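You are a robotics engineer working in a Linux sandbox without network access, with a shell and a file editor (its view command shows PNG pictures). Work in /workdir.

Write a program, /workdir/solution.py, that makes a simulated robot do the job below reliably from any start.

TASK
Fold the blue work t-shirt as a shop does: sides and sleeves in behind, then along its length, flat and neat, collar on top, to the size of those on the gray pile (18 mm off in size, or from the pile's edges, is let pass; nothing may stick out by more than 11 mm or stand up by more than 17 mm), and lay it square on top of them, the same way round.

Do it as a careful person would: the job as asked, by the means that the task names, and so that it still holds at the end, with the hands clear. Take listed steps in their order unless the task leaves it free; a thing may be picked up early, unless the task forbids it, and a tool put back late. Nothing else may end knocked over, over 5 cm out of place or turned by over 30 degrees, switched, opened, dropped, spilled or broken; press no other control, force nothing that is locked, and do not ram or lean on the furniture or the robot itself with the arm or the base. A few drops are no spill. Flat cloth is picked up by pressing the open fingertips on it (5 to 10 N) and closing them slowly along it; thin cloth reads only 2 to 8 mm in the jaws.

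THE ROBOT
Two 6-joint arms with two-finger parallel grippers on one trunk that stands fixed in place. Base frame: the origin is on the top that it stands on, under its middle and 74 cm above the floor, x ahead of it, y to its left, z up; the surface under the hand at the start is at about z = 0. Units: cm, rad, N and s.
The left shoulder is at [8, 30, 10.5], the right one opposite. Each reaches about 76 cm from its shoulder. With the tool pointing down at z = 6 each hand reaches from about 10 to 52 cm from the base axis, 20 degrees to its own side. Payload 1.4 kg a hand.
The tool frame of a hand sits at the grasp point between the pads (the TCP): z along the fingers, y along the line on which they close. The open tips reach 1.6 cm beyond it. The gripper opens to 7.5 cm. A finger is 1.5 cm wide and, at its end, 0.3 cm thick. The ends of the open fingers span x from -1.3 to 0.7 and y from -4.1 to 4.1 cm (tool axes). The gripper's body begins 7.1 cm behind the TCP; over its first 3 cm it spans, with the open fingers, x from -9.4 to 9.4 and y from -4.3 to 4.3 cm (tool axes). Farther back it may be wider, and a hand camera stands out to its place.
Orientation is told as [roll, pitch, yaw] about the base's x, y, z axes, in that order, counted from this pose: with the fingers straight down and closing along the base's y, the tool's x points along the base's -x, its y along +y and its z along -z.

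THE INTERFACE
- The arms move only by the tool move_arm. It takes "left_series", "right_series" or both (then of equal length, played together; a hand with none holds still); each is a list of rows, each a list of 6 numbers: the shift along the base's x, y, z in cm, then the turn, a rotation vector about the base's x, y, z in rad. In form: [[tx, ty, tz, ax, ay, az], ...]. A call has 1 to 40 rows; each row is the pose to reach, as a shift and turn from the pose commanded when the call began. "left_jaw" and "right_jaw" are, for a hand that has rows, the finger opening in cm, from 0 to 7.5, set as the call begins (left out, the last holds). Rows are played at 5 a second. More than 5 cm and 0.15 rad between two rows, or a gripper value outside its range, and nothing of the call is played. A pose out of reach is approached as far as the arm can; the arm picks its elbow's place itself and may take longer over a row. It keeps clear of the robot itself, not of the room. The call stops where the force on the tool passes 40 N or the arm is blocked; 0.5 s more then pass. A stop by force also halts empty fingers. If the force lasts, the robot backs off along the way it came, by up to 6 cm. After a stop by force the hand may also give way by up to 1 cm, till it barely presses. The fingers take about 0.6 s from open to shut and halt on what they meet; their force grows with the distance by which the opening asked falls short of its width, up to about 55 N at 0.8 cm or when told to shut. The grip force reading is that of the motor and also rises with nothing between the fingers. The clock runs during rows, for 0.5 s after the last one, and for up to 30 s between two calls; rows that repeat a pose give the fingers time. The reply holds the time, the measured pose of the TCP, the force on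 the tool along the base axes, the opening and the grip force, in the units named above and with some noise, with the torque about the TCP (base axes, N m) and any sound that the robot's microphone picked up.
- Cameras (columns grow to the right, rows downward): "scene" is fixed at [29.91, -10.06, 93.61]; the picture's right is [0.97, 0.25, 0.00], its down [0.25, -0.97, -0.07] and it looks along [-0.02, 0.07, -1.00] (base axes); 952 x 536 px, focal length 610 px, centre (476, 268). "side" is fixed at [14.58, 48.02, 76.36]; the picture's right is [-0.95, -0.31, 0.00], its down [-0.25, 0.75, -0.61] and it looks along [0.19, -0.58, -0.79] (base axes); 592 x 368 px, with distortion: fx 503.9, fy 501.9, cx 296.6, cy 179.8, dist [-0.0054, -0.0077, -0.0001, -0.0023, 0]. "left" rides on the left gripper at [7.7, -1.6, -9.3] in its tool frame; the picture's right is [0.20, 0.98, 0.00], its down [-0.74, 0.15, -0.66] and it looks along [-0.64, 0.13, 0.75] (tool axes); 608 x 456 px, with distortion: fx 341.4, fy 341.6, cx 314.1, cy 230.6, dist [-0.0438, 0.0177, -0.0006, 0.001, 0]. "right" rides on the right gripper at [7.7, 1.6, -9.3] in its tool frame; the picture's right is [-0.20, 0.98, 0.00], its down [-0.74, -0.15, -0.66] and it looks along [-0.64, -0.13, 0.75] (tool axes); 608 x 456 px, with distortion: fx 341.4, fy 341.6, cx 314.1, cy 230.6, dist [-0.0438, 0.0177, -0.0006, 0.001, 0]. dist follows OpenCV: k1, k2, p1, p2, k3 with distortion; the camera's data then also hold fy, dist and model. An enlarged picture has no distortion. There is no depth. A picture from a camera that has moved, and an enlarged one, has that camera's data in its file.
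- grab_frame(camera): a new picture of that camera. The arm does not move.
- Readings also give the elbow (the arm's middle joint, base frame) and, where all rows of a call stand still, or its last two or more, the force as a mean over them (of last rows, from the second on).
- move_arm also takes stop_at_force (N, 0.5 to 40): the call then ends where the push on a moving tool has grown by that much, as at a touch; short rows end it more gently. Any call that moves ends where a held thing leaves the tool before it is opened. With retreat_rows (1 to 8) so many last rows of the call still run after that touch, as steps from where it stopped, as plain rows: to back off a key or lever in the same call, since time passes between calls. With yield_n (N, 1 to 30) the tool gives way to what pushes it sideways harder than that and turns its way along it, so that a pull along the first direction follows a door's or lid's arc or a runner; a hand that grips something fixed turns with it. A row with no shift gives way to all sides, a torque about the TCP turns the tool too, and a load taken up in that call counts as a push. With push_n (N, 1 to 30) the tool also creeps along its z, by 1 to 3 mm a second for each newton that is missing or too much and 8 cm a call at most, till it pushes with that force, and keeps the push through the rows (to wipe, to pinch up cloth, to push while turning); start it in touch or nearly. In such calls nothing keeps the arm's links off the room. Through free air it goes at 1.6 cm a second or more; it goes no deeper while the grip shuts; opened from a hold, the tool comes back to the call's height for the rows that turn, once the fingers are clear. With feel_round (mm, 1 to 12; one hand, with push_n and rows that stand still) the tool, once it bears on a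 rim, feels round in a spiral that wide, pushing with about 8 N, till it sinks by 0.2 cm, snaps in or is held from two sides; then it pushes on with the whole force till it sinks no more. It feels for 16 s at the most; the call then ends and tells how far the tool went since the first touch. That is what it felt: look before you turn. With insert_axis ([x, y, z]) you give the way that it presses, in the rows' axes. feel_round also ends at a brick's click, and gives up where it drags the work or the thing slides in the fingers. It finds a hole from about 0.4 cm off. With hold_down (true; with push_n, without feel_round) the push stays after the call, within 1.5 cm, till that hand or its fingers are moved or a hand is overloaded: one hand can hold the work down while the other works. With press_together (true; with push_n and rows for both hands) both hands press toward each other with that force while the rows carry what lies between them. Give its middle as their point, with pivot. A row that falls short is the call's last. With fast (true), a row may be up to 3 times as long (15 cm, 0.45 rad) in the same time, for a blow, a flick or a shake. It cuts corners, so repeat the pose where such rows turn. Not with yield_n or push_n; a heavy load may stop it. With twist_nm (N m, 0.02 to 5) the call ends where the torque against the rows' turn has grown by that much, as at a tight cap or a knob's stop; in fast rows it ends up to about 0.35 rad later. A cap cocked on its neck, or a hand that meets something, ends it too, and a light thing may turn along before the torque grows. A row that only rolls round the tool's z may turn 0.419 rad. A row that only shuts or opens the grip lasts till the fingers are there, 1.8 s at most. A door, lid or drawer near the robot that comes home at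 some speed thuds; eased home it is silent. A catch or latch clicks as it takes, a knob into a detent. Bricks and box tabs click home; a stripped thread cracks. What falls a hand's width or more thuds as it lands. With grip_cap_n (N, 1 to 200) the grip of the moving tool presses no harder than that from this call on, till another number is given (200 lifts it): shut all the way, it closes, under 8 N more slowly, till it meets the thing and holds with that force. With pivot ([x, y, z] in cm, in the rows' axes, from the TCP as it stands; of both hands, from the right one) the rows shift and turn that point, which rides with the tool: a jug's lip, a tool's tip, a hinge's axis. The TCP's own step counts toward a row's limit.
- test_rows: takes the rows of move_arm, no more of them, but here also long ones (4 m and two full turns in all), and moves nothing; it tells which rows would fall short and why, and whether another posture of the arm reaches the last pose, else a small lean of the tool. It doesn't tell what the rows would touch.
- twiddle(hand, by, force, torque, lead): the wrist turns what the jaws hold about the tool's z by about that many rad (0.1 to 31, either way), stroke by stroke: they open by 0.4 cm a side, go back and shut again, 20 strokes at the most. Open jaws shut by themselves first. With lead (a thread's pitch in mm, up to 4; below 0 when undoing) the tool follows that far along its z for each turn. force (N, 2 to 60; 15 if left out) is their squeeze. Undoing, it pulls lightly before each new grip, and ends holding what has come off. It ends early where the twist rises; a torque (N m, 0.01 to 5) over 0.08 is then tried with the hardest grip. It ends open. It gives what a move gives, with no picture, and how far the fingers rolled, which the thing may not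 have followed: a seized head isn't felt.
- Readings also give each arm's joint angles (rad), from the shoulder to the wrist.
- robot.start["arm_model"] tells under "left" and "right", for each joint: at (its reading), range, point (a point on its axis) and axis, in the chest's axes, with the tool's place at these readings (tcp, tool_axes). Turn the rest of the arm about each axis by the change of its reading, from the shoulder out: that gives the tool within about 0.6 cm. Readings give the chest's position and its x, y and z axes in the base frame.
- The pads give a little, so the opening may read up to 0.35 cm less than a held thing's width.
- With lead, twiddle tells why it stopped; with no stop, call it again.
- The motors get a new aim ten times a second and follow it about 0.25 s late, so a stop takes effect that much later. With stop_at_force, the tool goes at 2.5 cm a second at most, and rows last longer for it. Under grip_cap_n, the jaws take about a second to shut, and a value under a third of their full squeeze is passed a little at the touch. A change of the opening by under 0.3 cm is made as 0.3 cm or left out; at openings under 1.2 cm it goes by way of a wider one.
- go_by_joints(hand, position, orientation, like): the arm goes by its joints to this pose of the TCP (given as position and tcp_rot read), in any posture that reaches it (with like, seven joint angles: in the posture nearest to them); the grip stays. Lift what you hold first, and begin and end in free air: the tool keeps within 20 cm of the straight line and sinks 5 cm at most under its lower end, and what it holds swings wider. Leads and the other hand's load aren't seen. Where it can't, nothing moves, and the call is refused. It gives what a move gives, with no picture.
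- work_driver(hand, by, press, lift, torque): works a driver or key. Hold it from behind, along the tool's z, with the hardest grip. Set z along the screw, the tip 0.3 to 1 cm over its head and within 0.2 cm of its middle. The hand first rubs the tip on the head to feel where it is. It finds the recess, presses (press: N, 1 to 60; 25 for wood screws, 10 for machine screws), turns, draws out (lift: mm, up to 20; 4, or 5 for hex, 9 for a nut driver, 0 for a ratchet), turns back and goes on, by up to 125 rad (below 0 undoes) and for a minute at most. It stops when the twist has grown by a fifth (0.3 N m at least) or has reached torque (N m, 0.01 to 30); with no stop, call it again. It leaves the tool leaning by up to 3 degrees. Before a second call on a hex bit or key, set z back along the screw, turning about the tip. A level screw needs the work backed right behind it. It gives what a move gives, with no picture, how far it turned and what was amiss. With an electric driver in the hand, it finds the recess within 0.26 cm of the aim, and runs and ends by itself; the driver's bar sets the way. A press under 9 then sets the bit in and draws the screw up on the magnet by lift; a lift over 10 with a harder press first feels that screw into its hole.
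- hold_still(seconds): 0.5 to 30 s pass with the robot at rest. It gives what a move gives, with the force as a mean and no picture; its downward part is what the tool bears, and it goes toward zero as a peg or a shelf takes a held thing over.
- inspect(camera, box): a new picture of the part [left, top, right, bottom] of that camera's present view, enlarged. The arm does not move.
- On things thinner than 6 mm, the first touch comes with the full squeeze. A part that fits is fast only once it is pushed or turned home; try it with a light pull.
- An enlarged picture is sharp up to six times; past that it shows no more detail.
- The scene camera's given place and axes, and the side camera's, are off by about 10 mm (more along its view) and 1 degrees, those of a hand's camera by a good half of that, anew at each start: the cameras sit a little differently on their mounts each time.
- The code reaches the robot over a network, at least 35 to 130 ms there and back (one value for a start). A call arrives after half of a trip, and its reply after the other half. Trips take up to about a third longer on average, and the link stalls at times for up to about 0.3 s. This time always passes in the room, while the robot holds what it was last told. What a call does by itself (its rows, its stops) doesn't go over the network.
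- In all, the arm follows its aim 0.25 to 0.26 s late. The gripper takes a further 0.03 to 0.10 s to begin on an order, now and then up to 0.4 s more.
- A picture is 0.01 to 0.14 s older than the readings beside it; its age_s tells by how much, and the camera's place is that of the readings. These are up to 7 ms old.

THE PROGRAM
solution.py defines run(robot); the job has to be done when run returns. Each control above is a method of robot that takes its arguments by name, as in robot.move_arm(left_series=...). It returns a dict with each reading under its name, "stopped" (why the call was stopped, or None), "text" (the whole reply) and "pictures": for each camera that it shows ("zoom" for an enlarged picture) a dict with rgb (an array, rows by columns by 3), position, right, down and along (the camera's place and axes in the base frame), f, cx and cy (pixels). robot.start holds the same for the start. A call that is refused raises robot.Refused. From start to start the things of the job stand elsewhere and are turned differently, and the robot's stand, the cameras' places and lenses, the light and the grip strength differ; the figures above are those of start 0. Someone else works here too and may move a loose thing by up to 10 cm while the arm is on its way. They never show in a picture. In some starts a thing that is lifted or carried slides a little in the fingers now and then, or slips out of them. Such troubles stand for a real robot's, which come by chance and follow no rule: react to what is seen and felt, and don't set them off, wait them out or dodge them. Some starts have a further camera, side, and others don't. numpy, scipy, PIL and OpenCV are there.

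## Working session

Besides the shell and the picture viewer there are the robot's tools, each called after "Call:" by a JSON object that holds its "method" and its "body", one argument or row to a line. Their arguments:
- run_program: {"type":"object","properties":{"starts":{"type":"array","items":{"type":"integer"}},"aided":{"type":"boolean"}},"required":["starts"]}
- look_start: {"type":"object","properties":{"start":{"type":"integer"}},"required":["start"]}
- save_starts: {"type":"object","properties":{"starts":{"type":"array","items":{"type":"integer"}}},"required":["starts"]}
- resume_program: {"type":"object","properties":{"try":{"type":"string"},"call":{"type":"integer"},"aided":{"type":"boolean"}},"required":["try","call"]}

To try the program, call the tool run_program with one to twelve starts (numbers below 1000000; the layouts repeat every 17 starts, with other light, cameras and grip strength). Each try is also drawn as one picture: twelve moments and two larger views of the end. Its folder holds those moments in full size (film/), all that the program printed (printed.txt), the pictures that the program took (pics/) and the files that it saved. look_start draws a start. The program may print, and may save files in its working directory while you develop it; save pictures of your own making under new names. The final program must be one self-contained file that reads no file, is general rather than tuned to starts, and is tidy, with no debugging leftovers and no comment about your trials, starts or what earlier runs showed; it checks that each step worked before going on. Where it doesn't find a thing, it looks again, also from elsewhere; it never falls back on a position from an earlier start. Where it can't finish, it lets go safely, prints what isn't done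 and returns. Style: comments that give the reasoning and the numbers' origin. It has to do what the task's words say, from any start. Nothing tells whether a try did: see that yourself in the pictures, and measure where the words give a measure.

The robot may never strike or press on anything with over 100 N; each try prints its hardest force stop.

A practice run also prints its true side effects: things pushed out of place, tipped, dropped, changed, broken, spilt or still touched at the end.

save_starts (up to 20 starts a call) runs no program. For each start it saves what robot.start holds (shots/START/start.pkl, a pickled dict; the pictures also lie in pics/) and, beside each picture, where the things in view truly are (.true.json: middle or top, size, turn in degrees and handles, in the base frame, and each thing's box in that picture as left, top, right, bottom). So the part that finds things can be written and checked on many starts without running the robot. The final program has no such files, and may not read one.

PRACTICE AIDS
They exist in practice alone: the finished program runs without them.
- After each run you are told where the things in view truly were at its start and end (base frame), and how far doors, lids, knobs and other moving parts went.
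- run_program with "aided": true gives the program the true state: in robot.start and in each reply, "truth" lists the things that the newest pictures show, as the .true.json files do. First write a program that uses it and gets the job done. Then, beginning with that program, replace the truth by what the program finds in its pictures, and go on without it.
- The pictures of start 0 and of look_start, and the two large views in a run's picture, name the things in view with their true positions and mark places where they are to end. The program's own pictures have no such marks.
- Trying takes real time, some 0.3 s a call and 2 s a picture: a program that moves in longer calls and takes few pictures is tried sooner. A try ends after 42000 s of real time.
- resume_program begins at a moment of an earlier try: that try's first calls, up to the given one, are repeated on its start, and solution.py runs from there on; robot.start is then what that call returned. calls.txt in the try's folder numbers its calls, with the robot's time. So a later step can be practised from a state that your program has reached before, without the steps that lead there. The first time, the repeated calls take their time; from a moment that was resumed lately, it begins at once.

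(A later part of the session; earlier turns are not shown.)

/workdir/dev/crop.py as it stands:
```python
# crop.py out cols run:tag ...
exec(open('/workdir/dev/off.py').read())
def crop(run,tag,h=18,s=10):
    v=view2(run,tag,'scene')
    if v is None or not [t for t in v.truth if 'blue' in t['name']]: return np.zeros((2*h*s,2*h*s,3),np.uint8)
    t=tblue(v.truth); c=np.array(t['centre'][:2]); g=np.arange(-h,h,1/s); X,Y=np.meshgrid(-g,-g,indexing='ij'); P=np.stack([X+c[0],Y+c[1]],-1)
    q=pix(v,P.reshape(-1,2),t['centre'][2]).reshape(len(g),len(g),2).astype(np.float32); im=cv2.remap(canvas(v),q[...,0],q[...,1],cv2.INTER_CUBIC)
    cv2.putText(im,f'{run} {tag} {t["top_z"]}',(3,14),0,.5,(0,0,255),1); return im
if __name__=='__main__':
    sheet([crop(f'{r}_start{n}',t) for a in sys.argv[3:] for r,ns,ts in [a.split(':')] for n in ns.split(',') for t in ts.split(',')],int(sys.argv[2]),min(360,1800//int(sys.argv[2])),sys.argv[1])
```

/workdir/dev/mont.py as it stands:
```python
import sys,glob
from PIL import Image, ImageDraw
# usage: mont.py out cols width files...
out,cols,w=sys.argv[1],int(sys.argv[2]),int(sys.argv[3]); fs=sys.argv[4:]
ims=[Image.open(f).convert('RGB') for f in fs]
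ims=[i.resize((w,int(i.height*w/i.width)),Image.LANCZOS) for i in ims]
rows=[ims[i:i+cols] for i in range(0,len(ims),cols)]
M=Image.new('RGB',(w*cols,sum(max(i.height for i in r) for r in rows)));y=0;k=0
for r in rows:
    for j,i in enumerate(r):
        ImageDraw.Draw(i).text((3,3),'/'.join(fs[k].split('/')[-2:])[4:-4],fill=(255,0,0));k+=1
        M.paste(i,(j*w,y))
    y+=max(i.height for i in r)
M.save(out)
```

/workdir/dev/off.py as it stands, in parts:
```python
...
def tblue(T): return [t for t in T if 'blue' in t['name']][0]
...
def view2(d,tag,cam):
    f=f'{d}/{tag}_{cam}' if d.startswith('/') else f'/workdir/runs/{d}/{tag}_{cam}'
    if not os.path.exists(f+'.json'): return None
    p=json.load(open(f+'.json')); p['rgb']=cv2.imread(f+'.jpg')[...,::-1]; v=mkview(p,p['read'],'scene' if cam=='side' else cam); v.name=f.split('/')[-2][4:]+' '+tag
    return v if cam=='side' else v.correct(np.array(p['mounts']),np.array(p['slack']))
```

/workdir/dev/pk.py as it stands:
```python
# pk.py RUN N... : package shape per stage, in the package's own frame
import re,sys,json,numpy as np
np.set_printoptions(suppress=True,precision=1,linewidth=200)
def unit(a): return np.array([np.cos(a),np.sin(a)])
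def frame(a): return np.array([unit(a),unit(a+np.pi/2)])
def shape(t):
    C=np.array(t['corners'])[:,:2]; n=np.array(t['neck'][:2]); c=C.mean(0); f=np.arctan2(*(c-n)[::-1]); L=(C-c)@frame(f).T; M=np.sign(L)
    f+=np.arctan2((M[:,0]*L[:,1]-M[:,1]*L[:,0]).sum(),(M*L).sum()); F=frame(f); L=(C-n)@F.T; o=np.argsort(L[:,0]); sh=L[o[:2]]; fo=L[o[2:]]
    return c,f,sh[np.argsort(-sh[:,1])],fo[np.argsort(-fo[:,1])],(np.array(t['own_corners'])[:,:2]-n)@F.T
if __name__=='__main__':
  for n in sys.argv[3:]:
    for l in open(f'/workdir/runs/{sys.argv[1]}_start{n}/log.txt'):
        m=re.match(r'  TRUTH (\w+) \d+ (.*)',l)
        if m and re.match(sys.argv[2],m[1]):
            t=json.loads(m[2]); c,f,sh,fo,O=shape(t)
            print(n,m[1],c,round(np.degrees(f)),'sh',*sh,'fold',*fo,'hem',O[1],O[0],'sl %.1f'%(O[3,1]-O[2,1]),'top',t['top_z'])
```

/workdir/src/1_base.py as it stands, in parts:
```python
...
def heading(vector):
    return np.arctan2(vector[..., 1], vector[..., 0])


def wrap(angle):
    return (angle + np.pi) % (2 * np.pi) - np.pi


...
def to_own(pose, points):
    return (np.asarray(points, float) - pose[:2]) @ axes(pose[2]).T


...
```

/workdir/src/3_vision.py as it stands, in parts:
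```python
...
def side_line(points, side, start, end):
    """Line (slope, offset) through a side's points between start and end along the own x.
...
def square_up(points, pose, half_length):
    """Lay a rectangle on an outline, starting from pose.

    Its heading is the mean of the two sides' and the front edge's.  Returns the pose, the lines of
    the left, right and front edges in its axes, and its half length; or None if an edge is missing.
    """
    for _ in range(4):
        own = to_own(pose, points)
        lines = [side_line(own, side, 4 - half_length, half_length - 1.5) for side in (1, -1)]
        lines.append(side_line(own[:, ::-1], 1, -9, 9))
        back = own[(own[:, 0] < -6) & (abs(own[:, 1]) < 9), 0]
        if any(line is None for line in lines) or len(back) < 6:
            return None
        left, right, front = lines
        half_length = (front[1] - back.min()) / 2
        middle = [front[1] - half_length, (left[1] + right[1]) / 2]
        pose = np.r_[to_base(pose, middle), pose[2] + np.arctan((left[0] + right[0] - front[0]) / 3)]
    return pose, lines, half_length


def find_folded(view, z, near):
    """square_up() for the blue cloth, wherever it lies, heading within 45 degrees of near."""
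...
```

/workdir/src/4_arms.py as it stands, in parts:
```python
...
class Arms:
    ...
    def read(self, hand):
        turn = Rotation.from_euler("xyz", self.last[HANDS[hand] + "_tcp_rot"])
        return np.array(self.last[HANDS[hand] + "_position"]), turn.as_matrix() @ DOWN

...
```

Call:
{"method": "run_program", "body": {
  "starts": [0,1,2,4,5,6,7,8,9,10,12,14],
  "aided": true
}}

```text
start 0: the program ran to its end; ended at 205 s after 129 calls; force stops 0; side effects: none; picture: runs/020_start0/film.png
truly, at the start (base frame, cm): blue work t-shirt middle [35.4, -9.2, 0.2], its own corners (two of the hem, then the upper outer ends) [[45.9, 20.8, 0.2], [10.8, 10.8, 0.3], [12.5, -28.9, 0.3], [65.3, -13.8, 0.3]], the middle of its top edge [41.6, -30.7, 0.2], 100% lying open; folded gray t-shirt middle [43.9, 37.5, 3.1], turned 80.0 degrees; folded gray t-shirt middle [43.0, 37.9, 1.0], turned 78.0 degrees; white wash tub middle [7.0, -56.0, 3.5], turned 90.0 degrees
truly, at the end (base frame, cm): blue work t-shirt middle [47.3, 38.4, 4.8], its own corners (two of the hem, then the upper outer ends) [[33.8, 30.3, 5.4], [33.1, 42.1, 5.8], [43.5, 47.1, 5.3], [40.8, 44.1, 4.9]], the middle of its top edge [40.8, 48.4, 4.3], 33% lying open; white wash tub middle [7.0, -56.0, 3.5], turned 90.0 degrees; folded gray t-shirt middle [43.9, 37.5, 3.1], turned 80.0 degrees; folded gray t-shirt middle [43.0, 37.9, 1.0], turned 78.0 degrees
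Not done: laying it square on the pile (the shirt is on the pile, but measures 26.5 by 28.7 cm).

start 1: the program ran to its end; ended at 187 s after 117 calls; force stops 0; side effects: none; picture: runs/020_start1/film.png
truly, at the start (base frame, cm): blue work t-shirt middle [33.9, -8.8, 0.2], its own corners (two of the hem, then the upper outer ends) [[42.9, 21.7, 0.2], [8.3, 10.0, 0.3], [11.9, -29.5, 0.3], [63.9, -12.0, 0.3]], the middle of its top edge [41.0, -30.0, 0.2], 100% lying open; folded gray t-shirt middle [43.7, 41.5, 3.1], turned 109.0 degrees; folded gray t-shirt middle [42.8, 40.2, 1.0], turned 106.0 degrees; white wash tub middle [7.0, -56.0, 3.5], turned 90.0 degrees
truly, at the end (base frame, cm): blue work t-shirt middle [44.5, 44.0, 5.0], its own corners (two of the hem, then the upper outer ends) [[39.2, 29.3, 4.9], [29.8, 38.1, 4.5], [40.2, 42.2, 5.4], [37.5, 46.8, 4.3]], the middle of its top edge [33.1, 48.2, 5.3], 31% lying open; white wash tub middle [7.0, -56.0, 3.5], turned 90.0 degrees; folded gray t-shirt middle [43.7, 41.5, 3.1], turned 109.0 degrees; folded gray t-shirt middle [42.8, 40.2, 1.0], turned 106.0 degrees
Not done: laying it square on the pile (the shirt is on the pile, but measures 28.4 by 29.5 cm).

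start 2: the program ran to its end; ended at 180 s after 117 calls; force stops 0; side effects: none; picture: runs/020_start2/film.png
truly, at the start (base frame, cm): blue work t-shirt middle [38.2, -10.4, 0.2], its own corners (two of the hem, then the upper outer ends) [[52.4, 18.0, 0.2], [16.4, 12.6, 0.3], [13.0, -27.0, 0.3], [67.2, -18.9, 0.3]], the middle of its top edge [41.5, -32.5, 0.2], 100% lying open; folded gray t-shirt middle [48.3, 37.5, 3.1], turned 97.0 degrees; folded gray t-shirt middle [47.1, 36.5, 1.0], turned 94.0 degrees; white wash tub middle [7.0, -56.0, 3.5], turned 90.0 degrees
truly, at the end (base frame, cm): blue work t-shirt middle [49.6, 37.6, 5.2], its own corners (two of the hem, then the upper outer ends) [[38.4, 28.6, 4.6], [37.5, 39.4, 5.1], [43.3, 35.4, 5.5], [45.8, 38.1, 5.1]], the middle of its top edge [38.3, 36.2, 4.9], 29% lying open; white wash tub middle [7.0, -56.0, 3.5], turned 90.0 degrees; folded gray t-shirt middle [48.3, 37.5, 3.1], turned 97.0 degrees; folded gray t-shirt middle [47.1, 36.5, 1.0], turned 94.0 degrees
Not done: laying it square on the pile (the shirt is on the pile, but measures 26.9 by 24.0 cm).

start 4: the program ran to its end; ended at 165 s after 100 calls; force stops 0; side effects: none; picture: runs/020_start4/film.png
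truly, at the start (base frame, cm): blue work t-shirt middle [36.7, -12.1, 0.2], its own corners (two of the hem, then the upper outer ends) [[48.0, 17.6, 0.2], [12.6, 8.6, 0.3], [13.3, -31.1, 0.3], [66.4, -17.6, 0.3]], the middle of its top edge [42.3, -33.8, 0.2], 100% lying open; folded gray t-shirt middle [45.8, 37.7, 3.1], turned 83.0 degrees; folded gray t-shirt middle [44.9, 38.1, 1.0], turned 80.0 degrees; white wash tub middle [7.0, -56.0, 3.5], turned 90.0 degrees
truly, at the end (base frame, cm): blue work t-shirt middle [24.0, 10.6, 1.1], its own corners (two of the hem, then the upper outer ends) [[19.8, -3.2, 1.3], [11.0, 5.7, 0.2], [17.2, 10.3, 1.3], [15.9, 12.9, 1.5]], the middle of its top edge [11.4, 14.4, 0.2], 36% lying open; white wash tub middle [7.0, -56.0, 3.5], turned 90.0 degrees; folded gray t-shirt middle [45.8, 37.7, 3.1], turned 83.0 degrees; folded gray t-shirt middle [44.9, 38.1, 1.0], turned 80.0 degrees
Not done: laying it square on the pile (the fingers get no hold of the cloth).

start 5: the program ran to its end; ended at 189 s after 126 calls; force stops 0; side effects: none; picture: runs/020_start5/film.png
truly, at the start (base frame, cm): blue work t-shirt middle [35.9, -9.4, 0.2], its own corners (two of the hem, then the upper outer ends) [[46.1, 20.7, 0.2], [11.1, 10.5, 0.3], [13.0, -29.2, 0.2], [65.7, -13.9, 0.3]], the middle of its top edge [42.1, -30.9, 0.2], 100% lying open; folded gray t-shirt middle [41.1, 38.7, 3.1], turned 102.0 degrees; folded gray t-shirt middle [40.0, 37.4, 1.0], turned 99.0 degrees; white wash tub middle [7.0, -56.0, 3.5], turned 90.0 degrees
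truly, at the end (base frame, cm): blue work t-shirt middle [43.4, 40.0, 5.1], its own corners (two of the hem, then the upper outer ends) [[44.0, 25.6, 1.9], [30.5, 31.3, 4.3], [38.8, 37.7, 5.5], [35.5, 36.4, 4.7]], the middle of its top edge [32.1, 41.2, 4.6], 32% lying open; white wash tub middle [7.0, -56.0, 3.5], turned 90.0 degrees; folded gray t-shirt middle [41.1, 38.7, 3.1], turned 102.0 degrees; folded gray t-shirt middle [40.0, 37.4, 1.0], turned 99.0 degrees
Not done: laying it square on the pile (the shirt is on the pile, but measures 28.2 by 26.7 cm).

start 6: the program ran to its end; ended at 184 s after 120 calls; force stops 0; side effects: none; picture: runs/020_start6/film.png
truly, at the start (base frame, cm): blue work t-shirt middle [36.0, -31.0, 0.2], its own corners (two of the hem, then the upper outer ends) [[50.5, -2.8, 0.2], [14.4, -7.8, 0.3], [10.6, -47.3, 0.3], [64.9, -39.8, 0.3]], the middle of its top edge [39.1, -53.2, 0.2], 100% lying open; folded gray t-shirt middle [37.7, 22.2, 3.1], turned 69.0 degrees; folded gray t-shirt middle [36.7, 21.9, 1.0], turned 66.0 degrees
truly, at the end (base frame, cm): blue work t-shirt middle [38.1, 22.2, 5.3], its own corners (two of the hem, then the upper outer ends) [[22.9, 17.4, 4.6], [30.1, 35.6, 4.3], [32.0, 23.0, 5.2], [36.3, 28.1, 5.0]], the middle of its top edge [30.3, 29.8, 5.9], 29% lying open; white wash tub middle [7.0, -76.0, 3.5], turned 90.0 degrees; folded gray t-shirt middle [37.7, 22.2, 3.1], turned 69.0 degrees; folded gray t-shirt middle [36.7, 21.9, 1.0], turned 66.0 degrees
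Not done: laying it square on the pile (the shirt is on the pile, but measures 24.0 by 26.1 cm).

start 7: the program ran to its end; ended at 182 s after 117 calls; force stops 0; side effects: none; picture: runs/020_start7/film.png
truly, at the start (base frame, cm): blue work t-shirt middle [38.9, -11.7, 0.2], its own corners (two of the hem, then the upper outer ends) [[53.2, 16.7, 0.2], [17.1, 11.3, 0.3], [13.6, -28.2, 0.3], [67.9, -20.2, 0.3]], the middle of its top edge [42.2, -33.9, 0.2], 100% lying open; folded gray t-shirt middle [44.1, 41.0, 3.1], turned 109.0 degrees; folded gray t-shirt middle [43.2, 39.7, 1.0], turned 106.0 degrees; white wash tub middle [7.0, -56.0, 3.5], turned 90.0 degrees
truly, at the end (base frame, cm): blue work t-shirt middle [44.7, 40.5, 5.1], its own corners (two of the hem, then the upper outer ends) [[36.4, 28.0, 5.7], [33.8, 37.4, 5.1], [37.1, 37.4, 5.6], [37.7, 42.8, 5.1]], the middle of its top edge [33.5, 38.4, 5.9], 29% lying open; white wash tub middle [7.0, -56.0, 3.5], turned 90.0 degrees; folded gray t-shirt middle [44.1, 41.0, 3.1], turned 109.0 degrees; folded gray t-shirt middle [43.2, 39.7, 1.0], turned 106.0 degrees
Not done: laying it square on the pile (the shirt is on the pile, but measures 25.4 by 25.1 cm).

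start 8: the program ran to its end; ended at 193 s after 123 calls; force stops 0; side effects: none; picture: runs/020_start8/film.png
truly, at the start (base frame, cm): blue work t-shirt middle [36.9, -7.3, 0.2], its own corners (two of the hem, then the upper outer ends) [[50.5, 21.4, 0.2], [14.5, 15.2, 0.3], [11.9, -24.4, 0.3], [66.0, -15.2, 0.3]], the middle of its top edge [40.6, -29.4, 0.2], 100% lying open; folded gray t-shirt middle [44.6, 41.4, 3.1], turned 118.0 degrees; folded gray t-shirt middle [44.0, 40.6, 1.0], turned 116.0 degrees; white wash tub middle [7.0, -56.0, 3.5], turned 90.0 degrees
truly, at the end (base frame, cm): blue work t-shirt middle [45.7, 43.2, 4.7], its own corners (two of the hem, then the upper outer ends) [[44.7, 27.1, 3.8], [29.9, 39.4, 3.3], [42.1, 42.0, 5.0], [36.7, 38.8, 4.8]], the middle of its top edge [33.3, 47.3, 4.0], 35% lying open; white wash tub middle [7.0, -56.0, 3.5], turned 90.0 degrees; folded gray t-shirt middle [44.6, 41.4, 3.1], turned 118.0 degrees; folded gray t-shirt middle [44.0, 40.6, 1.0], turned 116.0 degrees
Not done: laying it square on the pile (the shirt is on the pile, but measures 28.0 by 31.2 cm).

start 9: the program ran to its end; ended at 180 s after 120 calls; force stops 0; side effects: none; picture: runs/020_start9/film.png
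truly, at the start (base frame, cm): blue work t-shirt middle [34.9, -9.5, 0.2], its own corners (two of the hem, then the upper outer ends) [[44.6, 20.8, 0.2], [9.7, 9.9, 0.3], [12.4, -29.7, 0.3], [64.8, -13.4, 0.3]], the middle of its top edge [41.5, -30.9, 0.2], 100% lying open; folded gray t-shirt middle [39.1, 40.1, 3.1], turned 84.0 degrees; folded gray t-shirt middle [38.1, 40.4, 1.0], turned 81.0 degrees; white wash tub middle [7.0, -56.0, 3.5], turned 90.0 degrees
truly, at the end (base frame, cm): blue work t-shirt middle [42.5, 39.8, 5.0], its own corners (two of the hem, then the upper outer ends) [[31.8, 30.1, 5.1], [30.1, 41.2, 5.1], [36.2, 39.7, 5.5], [36.3, 45.4, 5.2]], the middle of its top edge [31.6, 45.6, 5.3], 30% lying open; white wash tub middle [7.0, -56.0, 3.5], turned 90.0 degrees; folded gray t-shirt middle [39.1, 40.1, 3.1], turned 84.0 degrees; folded gray t-shirt middle [38.1, 40.4, 1.0], turned 81.0 degrees
Not done: laying it square on the pile (the shirt is on the pile, but measures 25.2 by 24.7 cm).

start 10: the program ran to its end; ended at 171 s after 100 calls; force stops 0; side effects: none; picture: runs/020_start10/film.png
truly, at the start (base frame, cm): blue work t-shirt middle [37.6, -11.6, 0.2], its own corners (two of the hem, then the upper outer ends) [[50.2, 17.5, 0.2], [14.5, 10.2, 0.3], [13.3, -29.5, 0.3], [67.0, -18.5, 0.3]], the middle of its top edge [42.1, -33.5, 0.2], 100% lying open; folded gray t-shirt middle [36.2, 38.5, 3.1], turned 68.0 degrees; folded gray t-shirt middle [35.1, 38.1, 1.0], turned 65.0 degrees
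truly, at the end (base frame, cm): blue work t-shirt middle [22.8, 10.5, 1.1], its own corners (two of the hem, then the upper outer ends) [[9.3, 15.3, 0.2], [14.7, 23.1, 2.1], [13.3, 4.8, 0.1], [16.3, 8.6, 0.5]], the middle of its top edge [14.8, -1.7, 0.2], 36% lying open; white wash tub middle [7.0, -61.0, 3.5], turned 90.0 degrees; folded gray t-shirt middle [34.1, 36.6, 3.1], turned 61.0 degrees; folded gray t-shirt middle [32.6, 35.8, 1.0], turned 62.0 degrees
Not done: laying it square on the pile (the fingers get no hold of the cloth).

start 12: the program ran to its end; ended at 156 s after 85 calls; force stops 0; side effects: none; picture: runs/020_start12/film.png
truly, at the start (base frame, cm): blue work t-shirt middle [39.0, -6.6, 0.2], its own corners (two of the hem, then the upper outer ends) [[53.0, 21.9, 0.2], [17.0, 16.2, 0.3], [13.9, -23.4, 0.3], [68.1, -14.9, 0.3]], the middle of its top edge [42.5, -28.7, 0.2], 100% lying open; folded gray t-shirt middle [41.9, 39.7, 3.1], turned 105.0 degrees; folded gray t-shirt middle [40.8, 38.4, 1.0], turned 102.0 degrees; white wash tub middle [7.0, -56.0, 3.5], turned 90.0 degrees
truly, at the end (base frame, cm): blue work t-shirt middle [25.5, 7.1, 1.1], its own corners (two of the hem, then the upper outer ends) [[33.0, -5.2, 1.7], [24.0, -6.1, 0.2], [19.4, 1.6, 2.0], [19.8, 1.2, 1.2]], the middle of its top edge [15.1, -0.4, 0.2], 36% lying open; white wash tub middle [7.0, -56.0, 3.5], turned 90.0 degrees; folded gray t-shirt middle [41.9, 39.7, 3.1], turned 105.0 degrees; folded gray t-shirt middle [40.8, 38.4, 1.0], turned 102.0 degrees
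Not done: laying it square on the pile (the fold along the length didn't hold).

start 14: the program ran to its end; ended at 183 s after 117 calls; force stops 0; side effects: none; picture: runs/020_start14/film.png
truly, at the start (base frame, cm): blue work t-shirt middle [34.1, -9.9, 0.2], its own corners (two of the hem, then the upper outer ends) [[43.1, 20.6, 0.2], [8.5, 8.9, 0.3], [12.1, -30.6, 0.3], [64.1, -13.1, 0.3]], the middle of its top edge [41.2, -31.1, 0.2], 100% lying open; folded gray t-shirt middle [46.9, 41.0, 3.1], turned 76.0 degrees; folded gray t-shirt middle [46.0, 41.2, 1.0], turned 74.0 degrees; white wash tub middle [7.0, -56.0, 3.5], turned 90.0 degrees
truly, at the end (base frame, cm): blue work t-shirt middle [47.9, 40.2, 5.0], its own corners (two of the hem, then the upper outer ends) [[34.9, 34.6, 4.9], [34.6, 44.1, 5.1], [41.9, 41.3, 5.4], [41.4, 45.4, 5.2]], the middle of its top edge [39.0, 47.5, 5.6], 31% lying open; white wash tub middle [7.0, -56.0, 3.5], turned 90.0 degrees; folded gray t-shirt middle [46.9, 41.0, 3.1], turned 76.0 degrees; folded gray t-shirt middle [46.0, 41.2, 1.0], turned 74.0 degrees
Not done: laying it square on the pile (the shirt is on the pile, but measures 24.4 by 24.4 cm).
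```

```bash
cd /workdir; python3 dev/crop.py /tmp/m.png 8 020:0,1,2,4,5,6,7,8,9,10,12,14:g01,p01,d01,z01; python3 dev/pk.py 020 'p01' 0 1 2 4 5 6 7 8 9 10 12 14; grep -h '^strip' runs/020_start{0,1,2,4,5,6,7,8,9,10,12,14}/log.txt
```

```text
0 p01 [36.7 -1.5] 26 sh [ 3.4 11.6] [  4.3 -17.5] fold [21.4  5.7] [ 22.2 -13.4] hem [ 1.2 -1.6] [  2.3 -10.7] sl 2.0 top 3.5
1 p01 [35.4 -1.7] -16 sh [-1.7  5.6] [  8.4 -18.5] fold [17.4  9.3] [24.9 -9.1] hem [-1.  -5.4] [  5.3 -14.9] sl 8.7 top 3.6
2 p01 [35.7 -1.9] 14 sh [ 0.7 12.2] [  1.1 -10.2] fold [22.2 10.4] [21.9 -8.5] hem [1.2 5.6] [ 1.2 -3.1] sl 1.6 top 4.0
4 p01 [36.2  0. ] 8 sh [-0.7  9.4] [ 12.6 -18.7] fold [17.9 10.5] [26.6 -7.7] hem [ 0.4 -8.7] [  9.3 -15.9] sl 2.4 top 3.6
5 p01 [33.4 -1.4] 9 sh [ 0.6 10.4] [  3.6 -13.6] fold [18.3 10. ] [ 19.6 -17.5] hem [-0.5 -8. ] [ 10.5 -16.4] sl 1.1 top 4.1
6 p01 [35.3 -9.8] 46 sh [1.4 9.7] [  1.3 -16. ] fold [21.2  5.9] [ 21.1 -12. ] hem [3.  0.5] [ -0.2 -12.1] sl 7.0 top 4.0
7 p01 [35.4 -1.2] 51 sh [ 2.5 13. ] [  3.4 -13.2] fold [22.6  8.4] [22.6 -9.6] hem [1.1 2. ] [  1.1 -10.1] sl 4.8 top 3.5
8 p01 [36.2 -2.2] -30 sh [ 7.6 11.4] [-2.5  5.4] fold [27.6 -4.9] [ 17.4 -18.2] hem [ 0.6 -6.6] [ 12.1 -14. ] sl -1.7 top 4.4
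9 p01 [37.  -0.8] 27 sh [ 3.2 10.6] [  4.9 -16.9] fold [21.9  5. ] [ 22.2 -13.4] hem [-0.1 -2. ] [  2.8 -11.4] sl 6.0 top 3.8
10 p01 [34.7 -4.5] -21 sh [-0.4 17.9] [ 0.1 -5.9] fold [22.4 18. ] [18.9 -2.9] hem [ 7. 23.] [-0.4 17.6] sl 2.2 top 3.4
12 p01 [33.5 -3.4] -25 sh [-6.  10.9] [ 2.4 -5.4] fold [25.4  8.7] [ 24.1 -10.2] hem [ 6.9 -7.8] [16.  -9.1] sl -0.3 top 3.9
14 p01 [37.3 -1.6] 27 sh [ 3.7 11. ] [  4.1 -17.6] fold [22.7  5.3] [ 22.5 -12.2] hem [-1.1 -1.2] [  0.9 -10.9] sl 5.1 top 4.0
strip [33.91 -2.34  0.57] 48.295864522404145 [array([-0.3 ,  9.68]), array([ -0.23, -10.03]), array([-0.71, 23.82])]
strip [33.5  -1.07  0.06] 48.23447931944702 [array([-0.36,  9.57]), array([-0.25, -9.39]), array([-0.84, 23.78])]
strip [33.72 -2.43  0.26] 48.29258891029153 [array([-0.05, 10.08]), array([ -0.01, -10.08]), array([-0.06, 24.15])]
strip [32.72 -2.1   0.6 ] 48.80784985886993 [array([-0.36, 10.16]), array([ -0.28, -10.12]), array([-0.94, 24.13])]
strip [34.11 -2.16  0.6 ] 48.69128176832976 [array([-0.37, 10.1 ]), array([-0.27, -9.98]), array([-0.87, 24.22])]
strip [ 33.48 -11.34   0.89] 46.34890173810628 [array([-0.22,  9.39]), array([-0.17, -9.51]), array([-0.5 , 22.99])]
strip [34.06 -2.88  0.98] 47.70365870620628 [array([-0.15,  9.52]), array([-0.15, -9.53]), array([-0.41, 23.75])]
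strip [35.76 -2.59  0.06] 47.918176879093394 [array([-0.31,  9.65]), array([-0.27, -9.61]), array([-0.85, 23.68])]
strip [34.22 -1.99  0.52] 48.2397585449594 [array([-0.31,  9.85]), array([-0.26, -9.69]), array([-0.71, 23.95])]
strip [35.76 -2.41 -0.65] 46.99126594224373 [array([0.29, 9.4 ]), array([ 0.29, -9.66]), array([ 1.25, 23.09])]
strip [33.63 -2.37  0.62] 48.32381079474558 [array([-0.4 , 10.19]), array([-0.31, -9.98]), array([-1.03, 23.88])]
strip [34.52 -2.92  0.56] 48.25917134028797 [array([-0.28,  9.57]), array([-0.23, -9.8 ]), array([-0.66, 23.98])]
```

View /tmp/m.png

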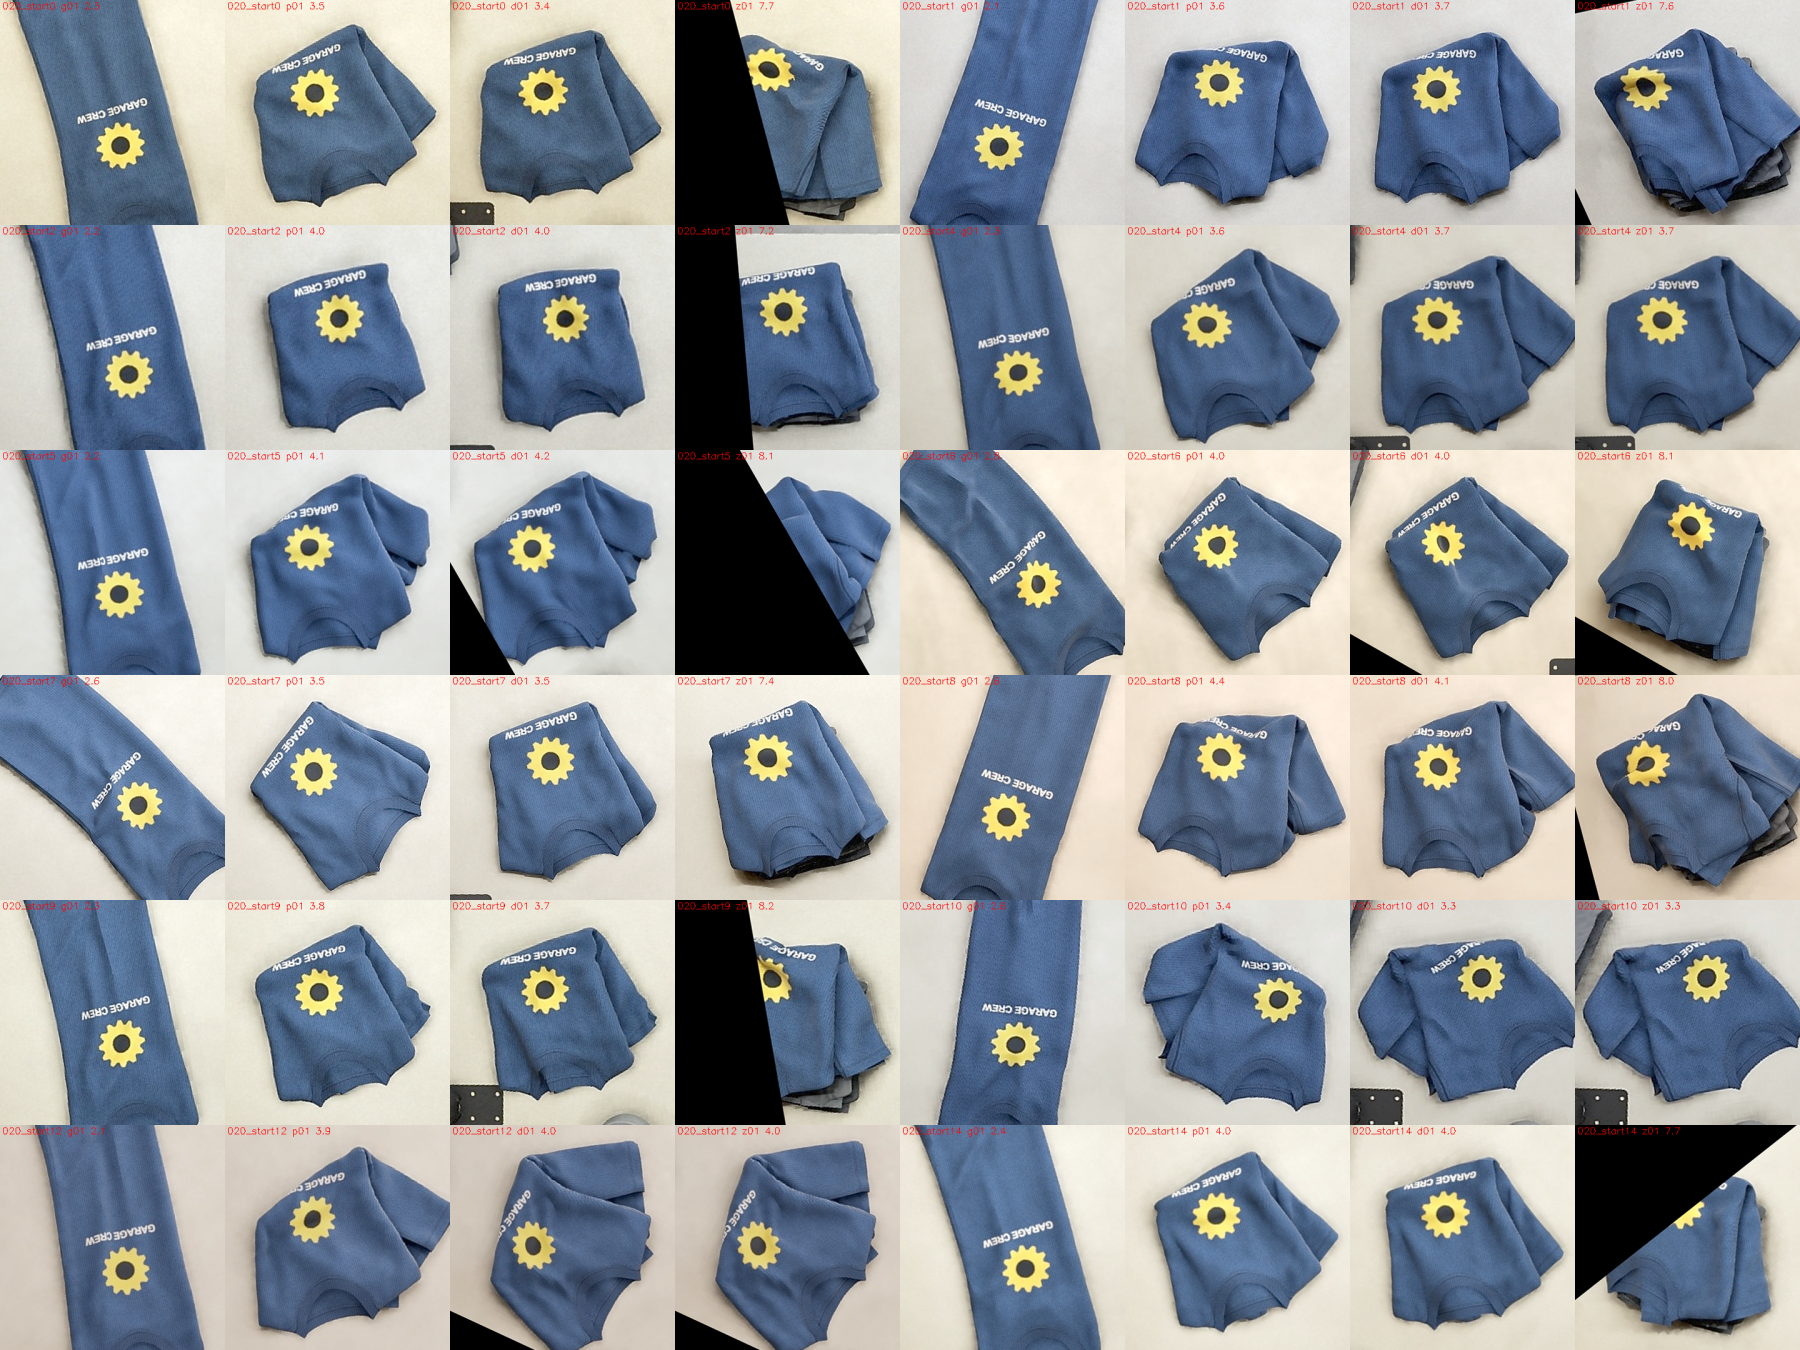

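```bash
cd /workdir; python3 - <<'E'
p='src/3_vision.py'; s=open(p).read()
s=s.replace("""        lines.append(side_line(own[:, ::-1], 1, -9, 9))
""","""        lines.append(side_line(own[own[:, 0] > half_length - 4, ::-1], 1, -7.5, 7.5))
""")
open(p,'w').write(s)
p='dev/fake2.py'; s=open(p).read(); s=s.replace("10.3","9.4"); open(p,'w').write(s)
E
cat > /tmp/t4.py <<'E'
exec(open('/workdir/dev/off.py').read())
for r in sorted(glob.glob('/workdir/runs/020_start*')):
  for tag,near in (('c02',np.pi/2),('g01',.2)):
    v=view2(r,tag,'scene'); t=tblue(v.truth); f=find_folded(v,.6,near); C=np.array(t['corners'])[:,:2]; n=np.array(t['neck'][:2]); o=np.argsort(np.linalg.norm(C-n,axis=1)); h=heading(C[o[2:]].mean(0)-n)
    if f is None: print(v.name,None); continue
    p,(l,rr,fr),hl=f; print(v.name,np.degrees([p[2],wrap(p[2]-h)]),'len %.1f'%(2*hl),'w',np.polyval(l-rr,[3-hl,0,hl]),'front',fr,'true w',np.linalg.norm(C[o[0]]-C[o[1]]).round(1),np.linalg.norm(C[o[2]]-C[o[3]]).round(1),'neck',to_own(p,n))
E
timeout 300 python3 /tmp/t4.py; python3 dev/pk.py 020 '[gpde]0' 2; grep -E '^(pile|start|package|DRAG|JUDGE|  PILE|SEEK)' runs/020_start{2,7}/log.txt | cut -d: -f2- | cut -c1-170
```

```text
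start0 c02 [102.93  -0.64] len 48.4 w [19.41 19.06 18.67] front [-0.02 24.19] true w 20.1 19.6 neck [-23.86  -0.53]
start0 g01 [16.83  0.61] len 47.9 w [20.17 19.52 18.78] front [-0.07 23.93] true w 20.1 19.6 neck [-22.45  -0.46]
start1 c02 [104.14   0.52] len 48.6 w [19.21 18.79 18.3 ] front [-0.02 24.29] true w 19.8 19.3 neck [-23.78   0.36]
start1 g01 [-15.63   0.91] len 48.7 w [19.73 18.55 17.21] front [-0.04 24.33] true w 20.0 17.9 neck [-22.12  -0.36]
start10 c02 [101.06  -1.1 ] len 48.6 w [18.81 18.44 18.01] front [-0.07 24.29] true w 18.9 18.7 neck [-22.25  -1.07]
start10 g01 [-5.19 -0.94] len 47.5 w [19.97 18.38 16.56] front [-0.06 23.76] true w 18.9 16.4 neck [-22.46  -0.51]
start12 c02 [98.64  0.7 ] len 48.6 w [20.26 19.43 18.48] front [-0.02 24.32] true w 19.9 19.7 neck [-22.41   0.23]
start12 g01 [12.52  1.45] len 48.8 w [20.59 19.52 18.31] front [-0.05 24.42] true w 20.2 19.6 neck [-22.72   1.37]
start14 c02 [102.65   0.48] len 48.7 w [18.91 18.71 18.48] front [-0.02 24.35] true w 18.7 18.6 neck [-23.04  -0.07]
start14 g01 [17.3   1.47] len 47.9 w [19.48 19.29 19.07] front [-0.06 23.96] true w 18.8 19.5 neck [-22.09   0.89]
start2 c02 [97.66 -0.11] len 48.6 w [20.72 20.1  19.4 ] front [-0.04 24.29] true w 19.9 19.5 neck [-22.42  -1.09]
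start2 g01 [14.95 -0.1 ] len 48.4 w [20.81 20.21 19.52] front [-0.06 24.22] true w 19.8 19.8 neck [-21.68   0.44]
start4 c02 [103.48   2.05] len 48.5 w [20.4  19.59 18.67] front [ 0.   24.24] true w 19.9 19.2 neck [-22.99   0.89]
start4 g01 [12.39  2.36] len 49.0 w [20.7  19.59 18.33] front [-0.03 24.5 ] true w 20.2 19.1 neck [-22.04   1.27]
start5 c02 [103.8   -0.07] len 48.7 w [20.2  19.46 18.61] front [ 0.   24.36] true w 20.2 19.3 neck [-23.2    0.28]
start5 g01 [14.23  1.12] len 48.7 w [20.77 19.74 18.58] front [-0.04 24.34] true w 20.4 19.6 neck [-22.6    0.75]
start6 c02 [99.2   1.51] len 48.1 w [19.01 17.98 16.79] front [-0.04 24.07] true w 18.6 17.4 neck [-22.5    0.66]
start6 g01 [43.22  3.69] len 46.3 w [19.2  18.78 18.29] front [-0.2  23.14] true w 18.7 18.1 neck [-20.78   3.15]
start7 c02 [99.06  0.6 ] len 48.5 w [18.49 18.15 17.76] front [-0.03 24.26] true w 18.6 18.0 neck [-22.91   0.4 ]
start7 g01 [48.23  1.14] len 47.8 w [18.78 18.96 19.16] front [-0.09 23.89] true w 18.8 18.0 neck [-21.97   1.44]
start8 c02 [101.51  -0.14] len 48.6 w [18.78 18.4  17.98] front [-0.03 24.31] true w 19.1 18.8 neck [-22.41   0.09]
start8 g01 [-16.77   0.11] len 47.9 w [18.96 18.5  17.98] front [-0.03 23.95] true w 19.0 18.3 neck [-22.88   0.39]
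start9 c02 [103.08  -0.1 ] len 48.2 w [19.76 19.19 18.55] front [-0.04 24.12] true w 20.6 19.8 neck [-22.9   -0.16]
start9 g01 [14.35  0.7 ] len 48.3 w [19.89 19.43 18.91] front [-0.06 24.15] true w 20.2 20.3 neck [-22.61  -0.08]
2 g01 [35.2 -1. ] 14 sh [ 1.3 10.8] [ 0.2 -8.9] fold [45.6 10.5] [47.2 -9.2] hem [46.   3.7] [47.1 -2.5] sl 4.4 top 2.2
2 g02 [35.2 -1. ] 14 sh [ 1.3 10.8] [ 0.2 -8.9] fold [45.6 10.5] [47.2 -9.2] hem [46.   3.7] [47.1 -2.5] sl 4.4 top 2.2
2 g03 [25.8 -4. ] 60 sh [-7.  -5.1] [ 0.4 -9.8] fold [8.  8.7] [11.8  2.8] hem [4.9 2.3] [-0.2 -2.8] sl -2.1 top 23.3
2 g04 [35.1 -2. ] 15 sh [ 0.8 12.3] [  1.  -10.2] fold [20.6 10.6] [20.5 -8.6] hem [1.2 5.6] [ 1.1 -3.1] sl 1.6 top 5.1
2 p01 [35.7 -1.9] 14 sh [ 0.7 12.2] [  1.1 -10.2] fold [22.2 10.4] [21.9 -8.5] hem [1.2 5.6] [ 1.2 -3.1] sl 1.6 top 4.0
2 p03 [35.7 -1.9] 14 sh [ 0.7 12.2] [  1.1 -10.2] fold [22.2 10.4] [21.9 -8.5] hem [1.2 5.6] [ 1.2 -3.1] sl 1.6 top 4.0
2 p04 [35.7 -1.9] 14 sh [ 0.7 12.2] [  1.1 -10.2] fold [22.2 10.4] [21.9 -8.5] hem [1.2 5.6] [ 1.2 -3.1] sl 1.6 top 4.0
2 p05 [26.4  7.9] 9 sh [ 1.1 12. ] [ 1.4 -9.9] fold [22.5 10.3] [22.  -8.1] hem [1.3 5.6] [ 1.4 -2.9] sl 1.8 top 4.2
2 d01 [26.   8.4] 8 sh [ 1.  12.2] [  1.4 -10.1] fold [22.5 10.4] [22.1 -8.4] hem [1.4 5.7] [ 1.3 -3.1] sl 2.0 top 4.0
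2 d02 [26.   8.4] 8 sh [ 1.  12.2] [  1.4 -10.1] fold [22.5 10.4] [22.1 -8.4] hem [1.4 5.7] [ 1.3 -3.1] sl 2.0 top 4.0
2 d03 [27.9 10.6] 6 sh [ 1.6 12.2] [  0.9 -10.2] fold [19.9 10.1] [21.6 -9. ] hem [0.5 5. ] [ 0.7 -4. ] sl 2.0 top 8.6
2 d04 [37.2 22.9] 17 sh [ 2.4 12.8] [  1.2 -10.3] fold [19.8 10. ] [21.6 -8.2] hem [0.3 5. ] [ 0.7 -4.1] sl 2.0 top 10.4
2 d05 [40.7 27.6] 20 sh [ 1.8 11. ] [  0.4 -11.3] fold [20.2  9.3] [21. -9.] hem [0.2 4.9] [-0.6 -5.4] sl 2.1 top 10.3
2 d06 [43.8 31.7] 14 sh [ 0.5 12.4] [ -0.9 -11.1] fold [18.3 10.3] [19.5 -8.9] hem [-1.5  4. ] [-3.1 -6. ] sl 2.4 top 9.3
2 d07 [46.1 34.6] 10 sh [ 1.4 12.7] [  0.3 -10.4] fold [20.3 10.8] [22. -9.] hem [-0.3  3.5] [-0.9 -6.3] sl 2.3 top 8.4
2 d08 [49.  37.8] 11 sh [ 2.2 12.7] [  1. -12.] fold [21.2 10.1] [22.4 -9.4] hem [-0.3  3.3] [-1.  -7.3] sl 2.3 top 7.7
2 d09 [49.8 38. ] 9 sh [ 2.3 12.5] [  0.9 -12.6] fold [21.2  9.9] [22.4 -9.8] hem [-0.3  3.3] [-1.1 -7.5] sl 2.2 top 7.5
2 e02 [50.1 37.9] 8 sh [ 2.1 12.4] [  1.1 -12.6] fold [22.2  9.8] [22.5 -9.3] hem [-0.4  3.3] [-0.9 -7.5] sl 2.3 top 7.2
  PILE s01 [48.3, 37.5, 3.1] 7.0
  PILE s01 [47.1, 36.5, 1.0] 4.0
pile [47.2  36.78  0.13]
pile [47.2  36.78  0.13]
start [23.64  8.26  0.13]
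package [24.52  7.88] 6.419405054949071 24.95477220492851 [23.16 19.06]
DRAG expected -1.0 seen -3.0 middle [-23.5  -23.94] offset [ 1.35 -0.01] 88 83
DRAG expected 6.5 seen 8.2 middle [-12.99 -13.16] offset [1.08 0.02] 108 83
DRAG expected 8.3 seen 8.8 middle [-8.9  -8.56] offset [0.52 0.01] 104 71
DRAG expected 6.2 seen 5.7 middle [-5.93 -5.19] offset [-0.32  0.09] 107 70
DRAG expected 1.8 seen 3.3 middle [-2.84 -3.16] offset [-0.87 -0.01] 114 80
DRAG expected 0.0 seen 3.6 middle [-0.35 -1.06] offset [-2.01 -0.08] 116 81
DRAG expected 0.0 seen 0.9 middle [ 0.22 -0.9 ] offset [-2.34 -0.02] 107 76
JUDGE both [ 1.75 -0.52] 5.2 size [26.81 24.32]
JUDGE above [ 1.74 -0.38] 5.5 size [26.92 24.05]
  PILE s01 [44.1, 41.0, 3.1] 19.0
  PILE s01 [43.2, 39.7, 1.0] 16.0
pile [43.46 40.75  0.35]
pile [43.52 40.86  0.32]
start [25.69  8.43  0.32]
package [25.88  8.08] 19.593308333983835 24.792662753323093 [28.07 17.07]
DRAG expected 1.4 seen -0.4 middle [-23.88 -23.68] offset [ 1.83 -0.09] 149 145
DRAG expected 7.8 seen 12.5 middle [-12.75 -12.59] offset [ 2.04 -0.17] 153 116
DRAG expected 11.8 seen 12.9 middle [-9.38 -8.83] offset [ 0.93 -0.28] 159 87
DRAG expected 9.4 seen 7.7 middle [-5.75 -4.57] offset [ 0.87 -0.25] 142 61
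DRAG expected 2.6 seen 1.7 middle [-3.25 -2.38] offset [ 0.41 -0.17] 138 87
DRAG expected -0.0 seen 1.3 middle [-0.26 -0.66] offset [-0.31 -0.26] 125 90
DRAG expected -0.0 seen 0.6 middle [ 0.08 -0.58] offset [-0.4  -0.31] 122 88
JUDGE both [ 0.67 -1.35] 5.1 size [26.09 24.95]
JUDGE above [ 0.7  -0.92] 2.6 size [26.26 23.28]
JUDGE scene [ 0.65 -1.37] 3.9 size [25.44 25.12]
```

```bash
cd /workdir/runs; grep -c '!!' 020_start*/log.txt | tr '\n' ' '; grep -h '!!' 020_start*/log.txt | cut -c1-160 | head -30; python3 ../dev/mont.py /tmp/m.png 4 450 020_start2/{p02,e01}_left.jpg 020_start7/{p02,e01}_left.jpg 020_start{0,1,5,6,8,9,14}/e01_left.jpg 020_start2/d07_left.jpg
```

```text
020_start0/log.txt:0 020_start1/log.txt:0 020_start10/log.txt:0 020_start12/log.txt:0 020_start14/log.txt:0 020_start2/log.txt:0 020_start4/log.txt:0 020_start5/log.txt:0 020_start6/log.txt:0 020_start7/log.txt:0 020_start8/log.txt:0 020_start9/log.txt:0 
```

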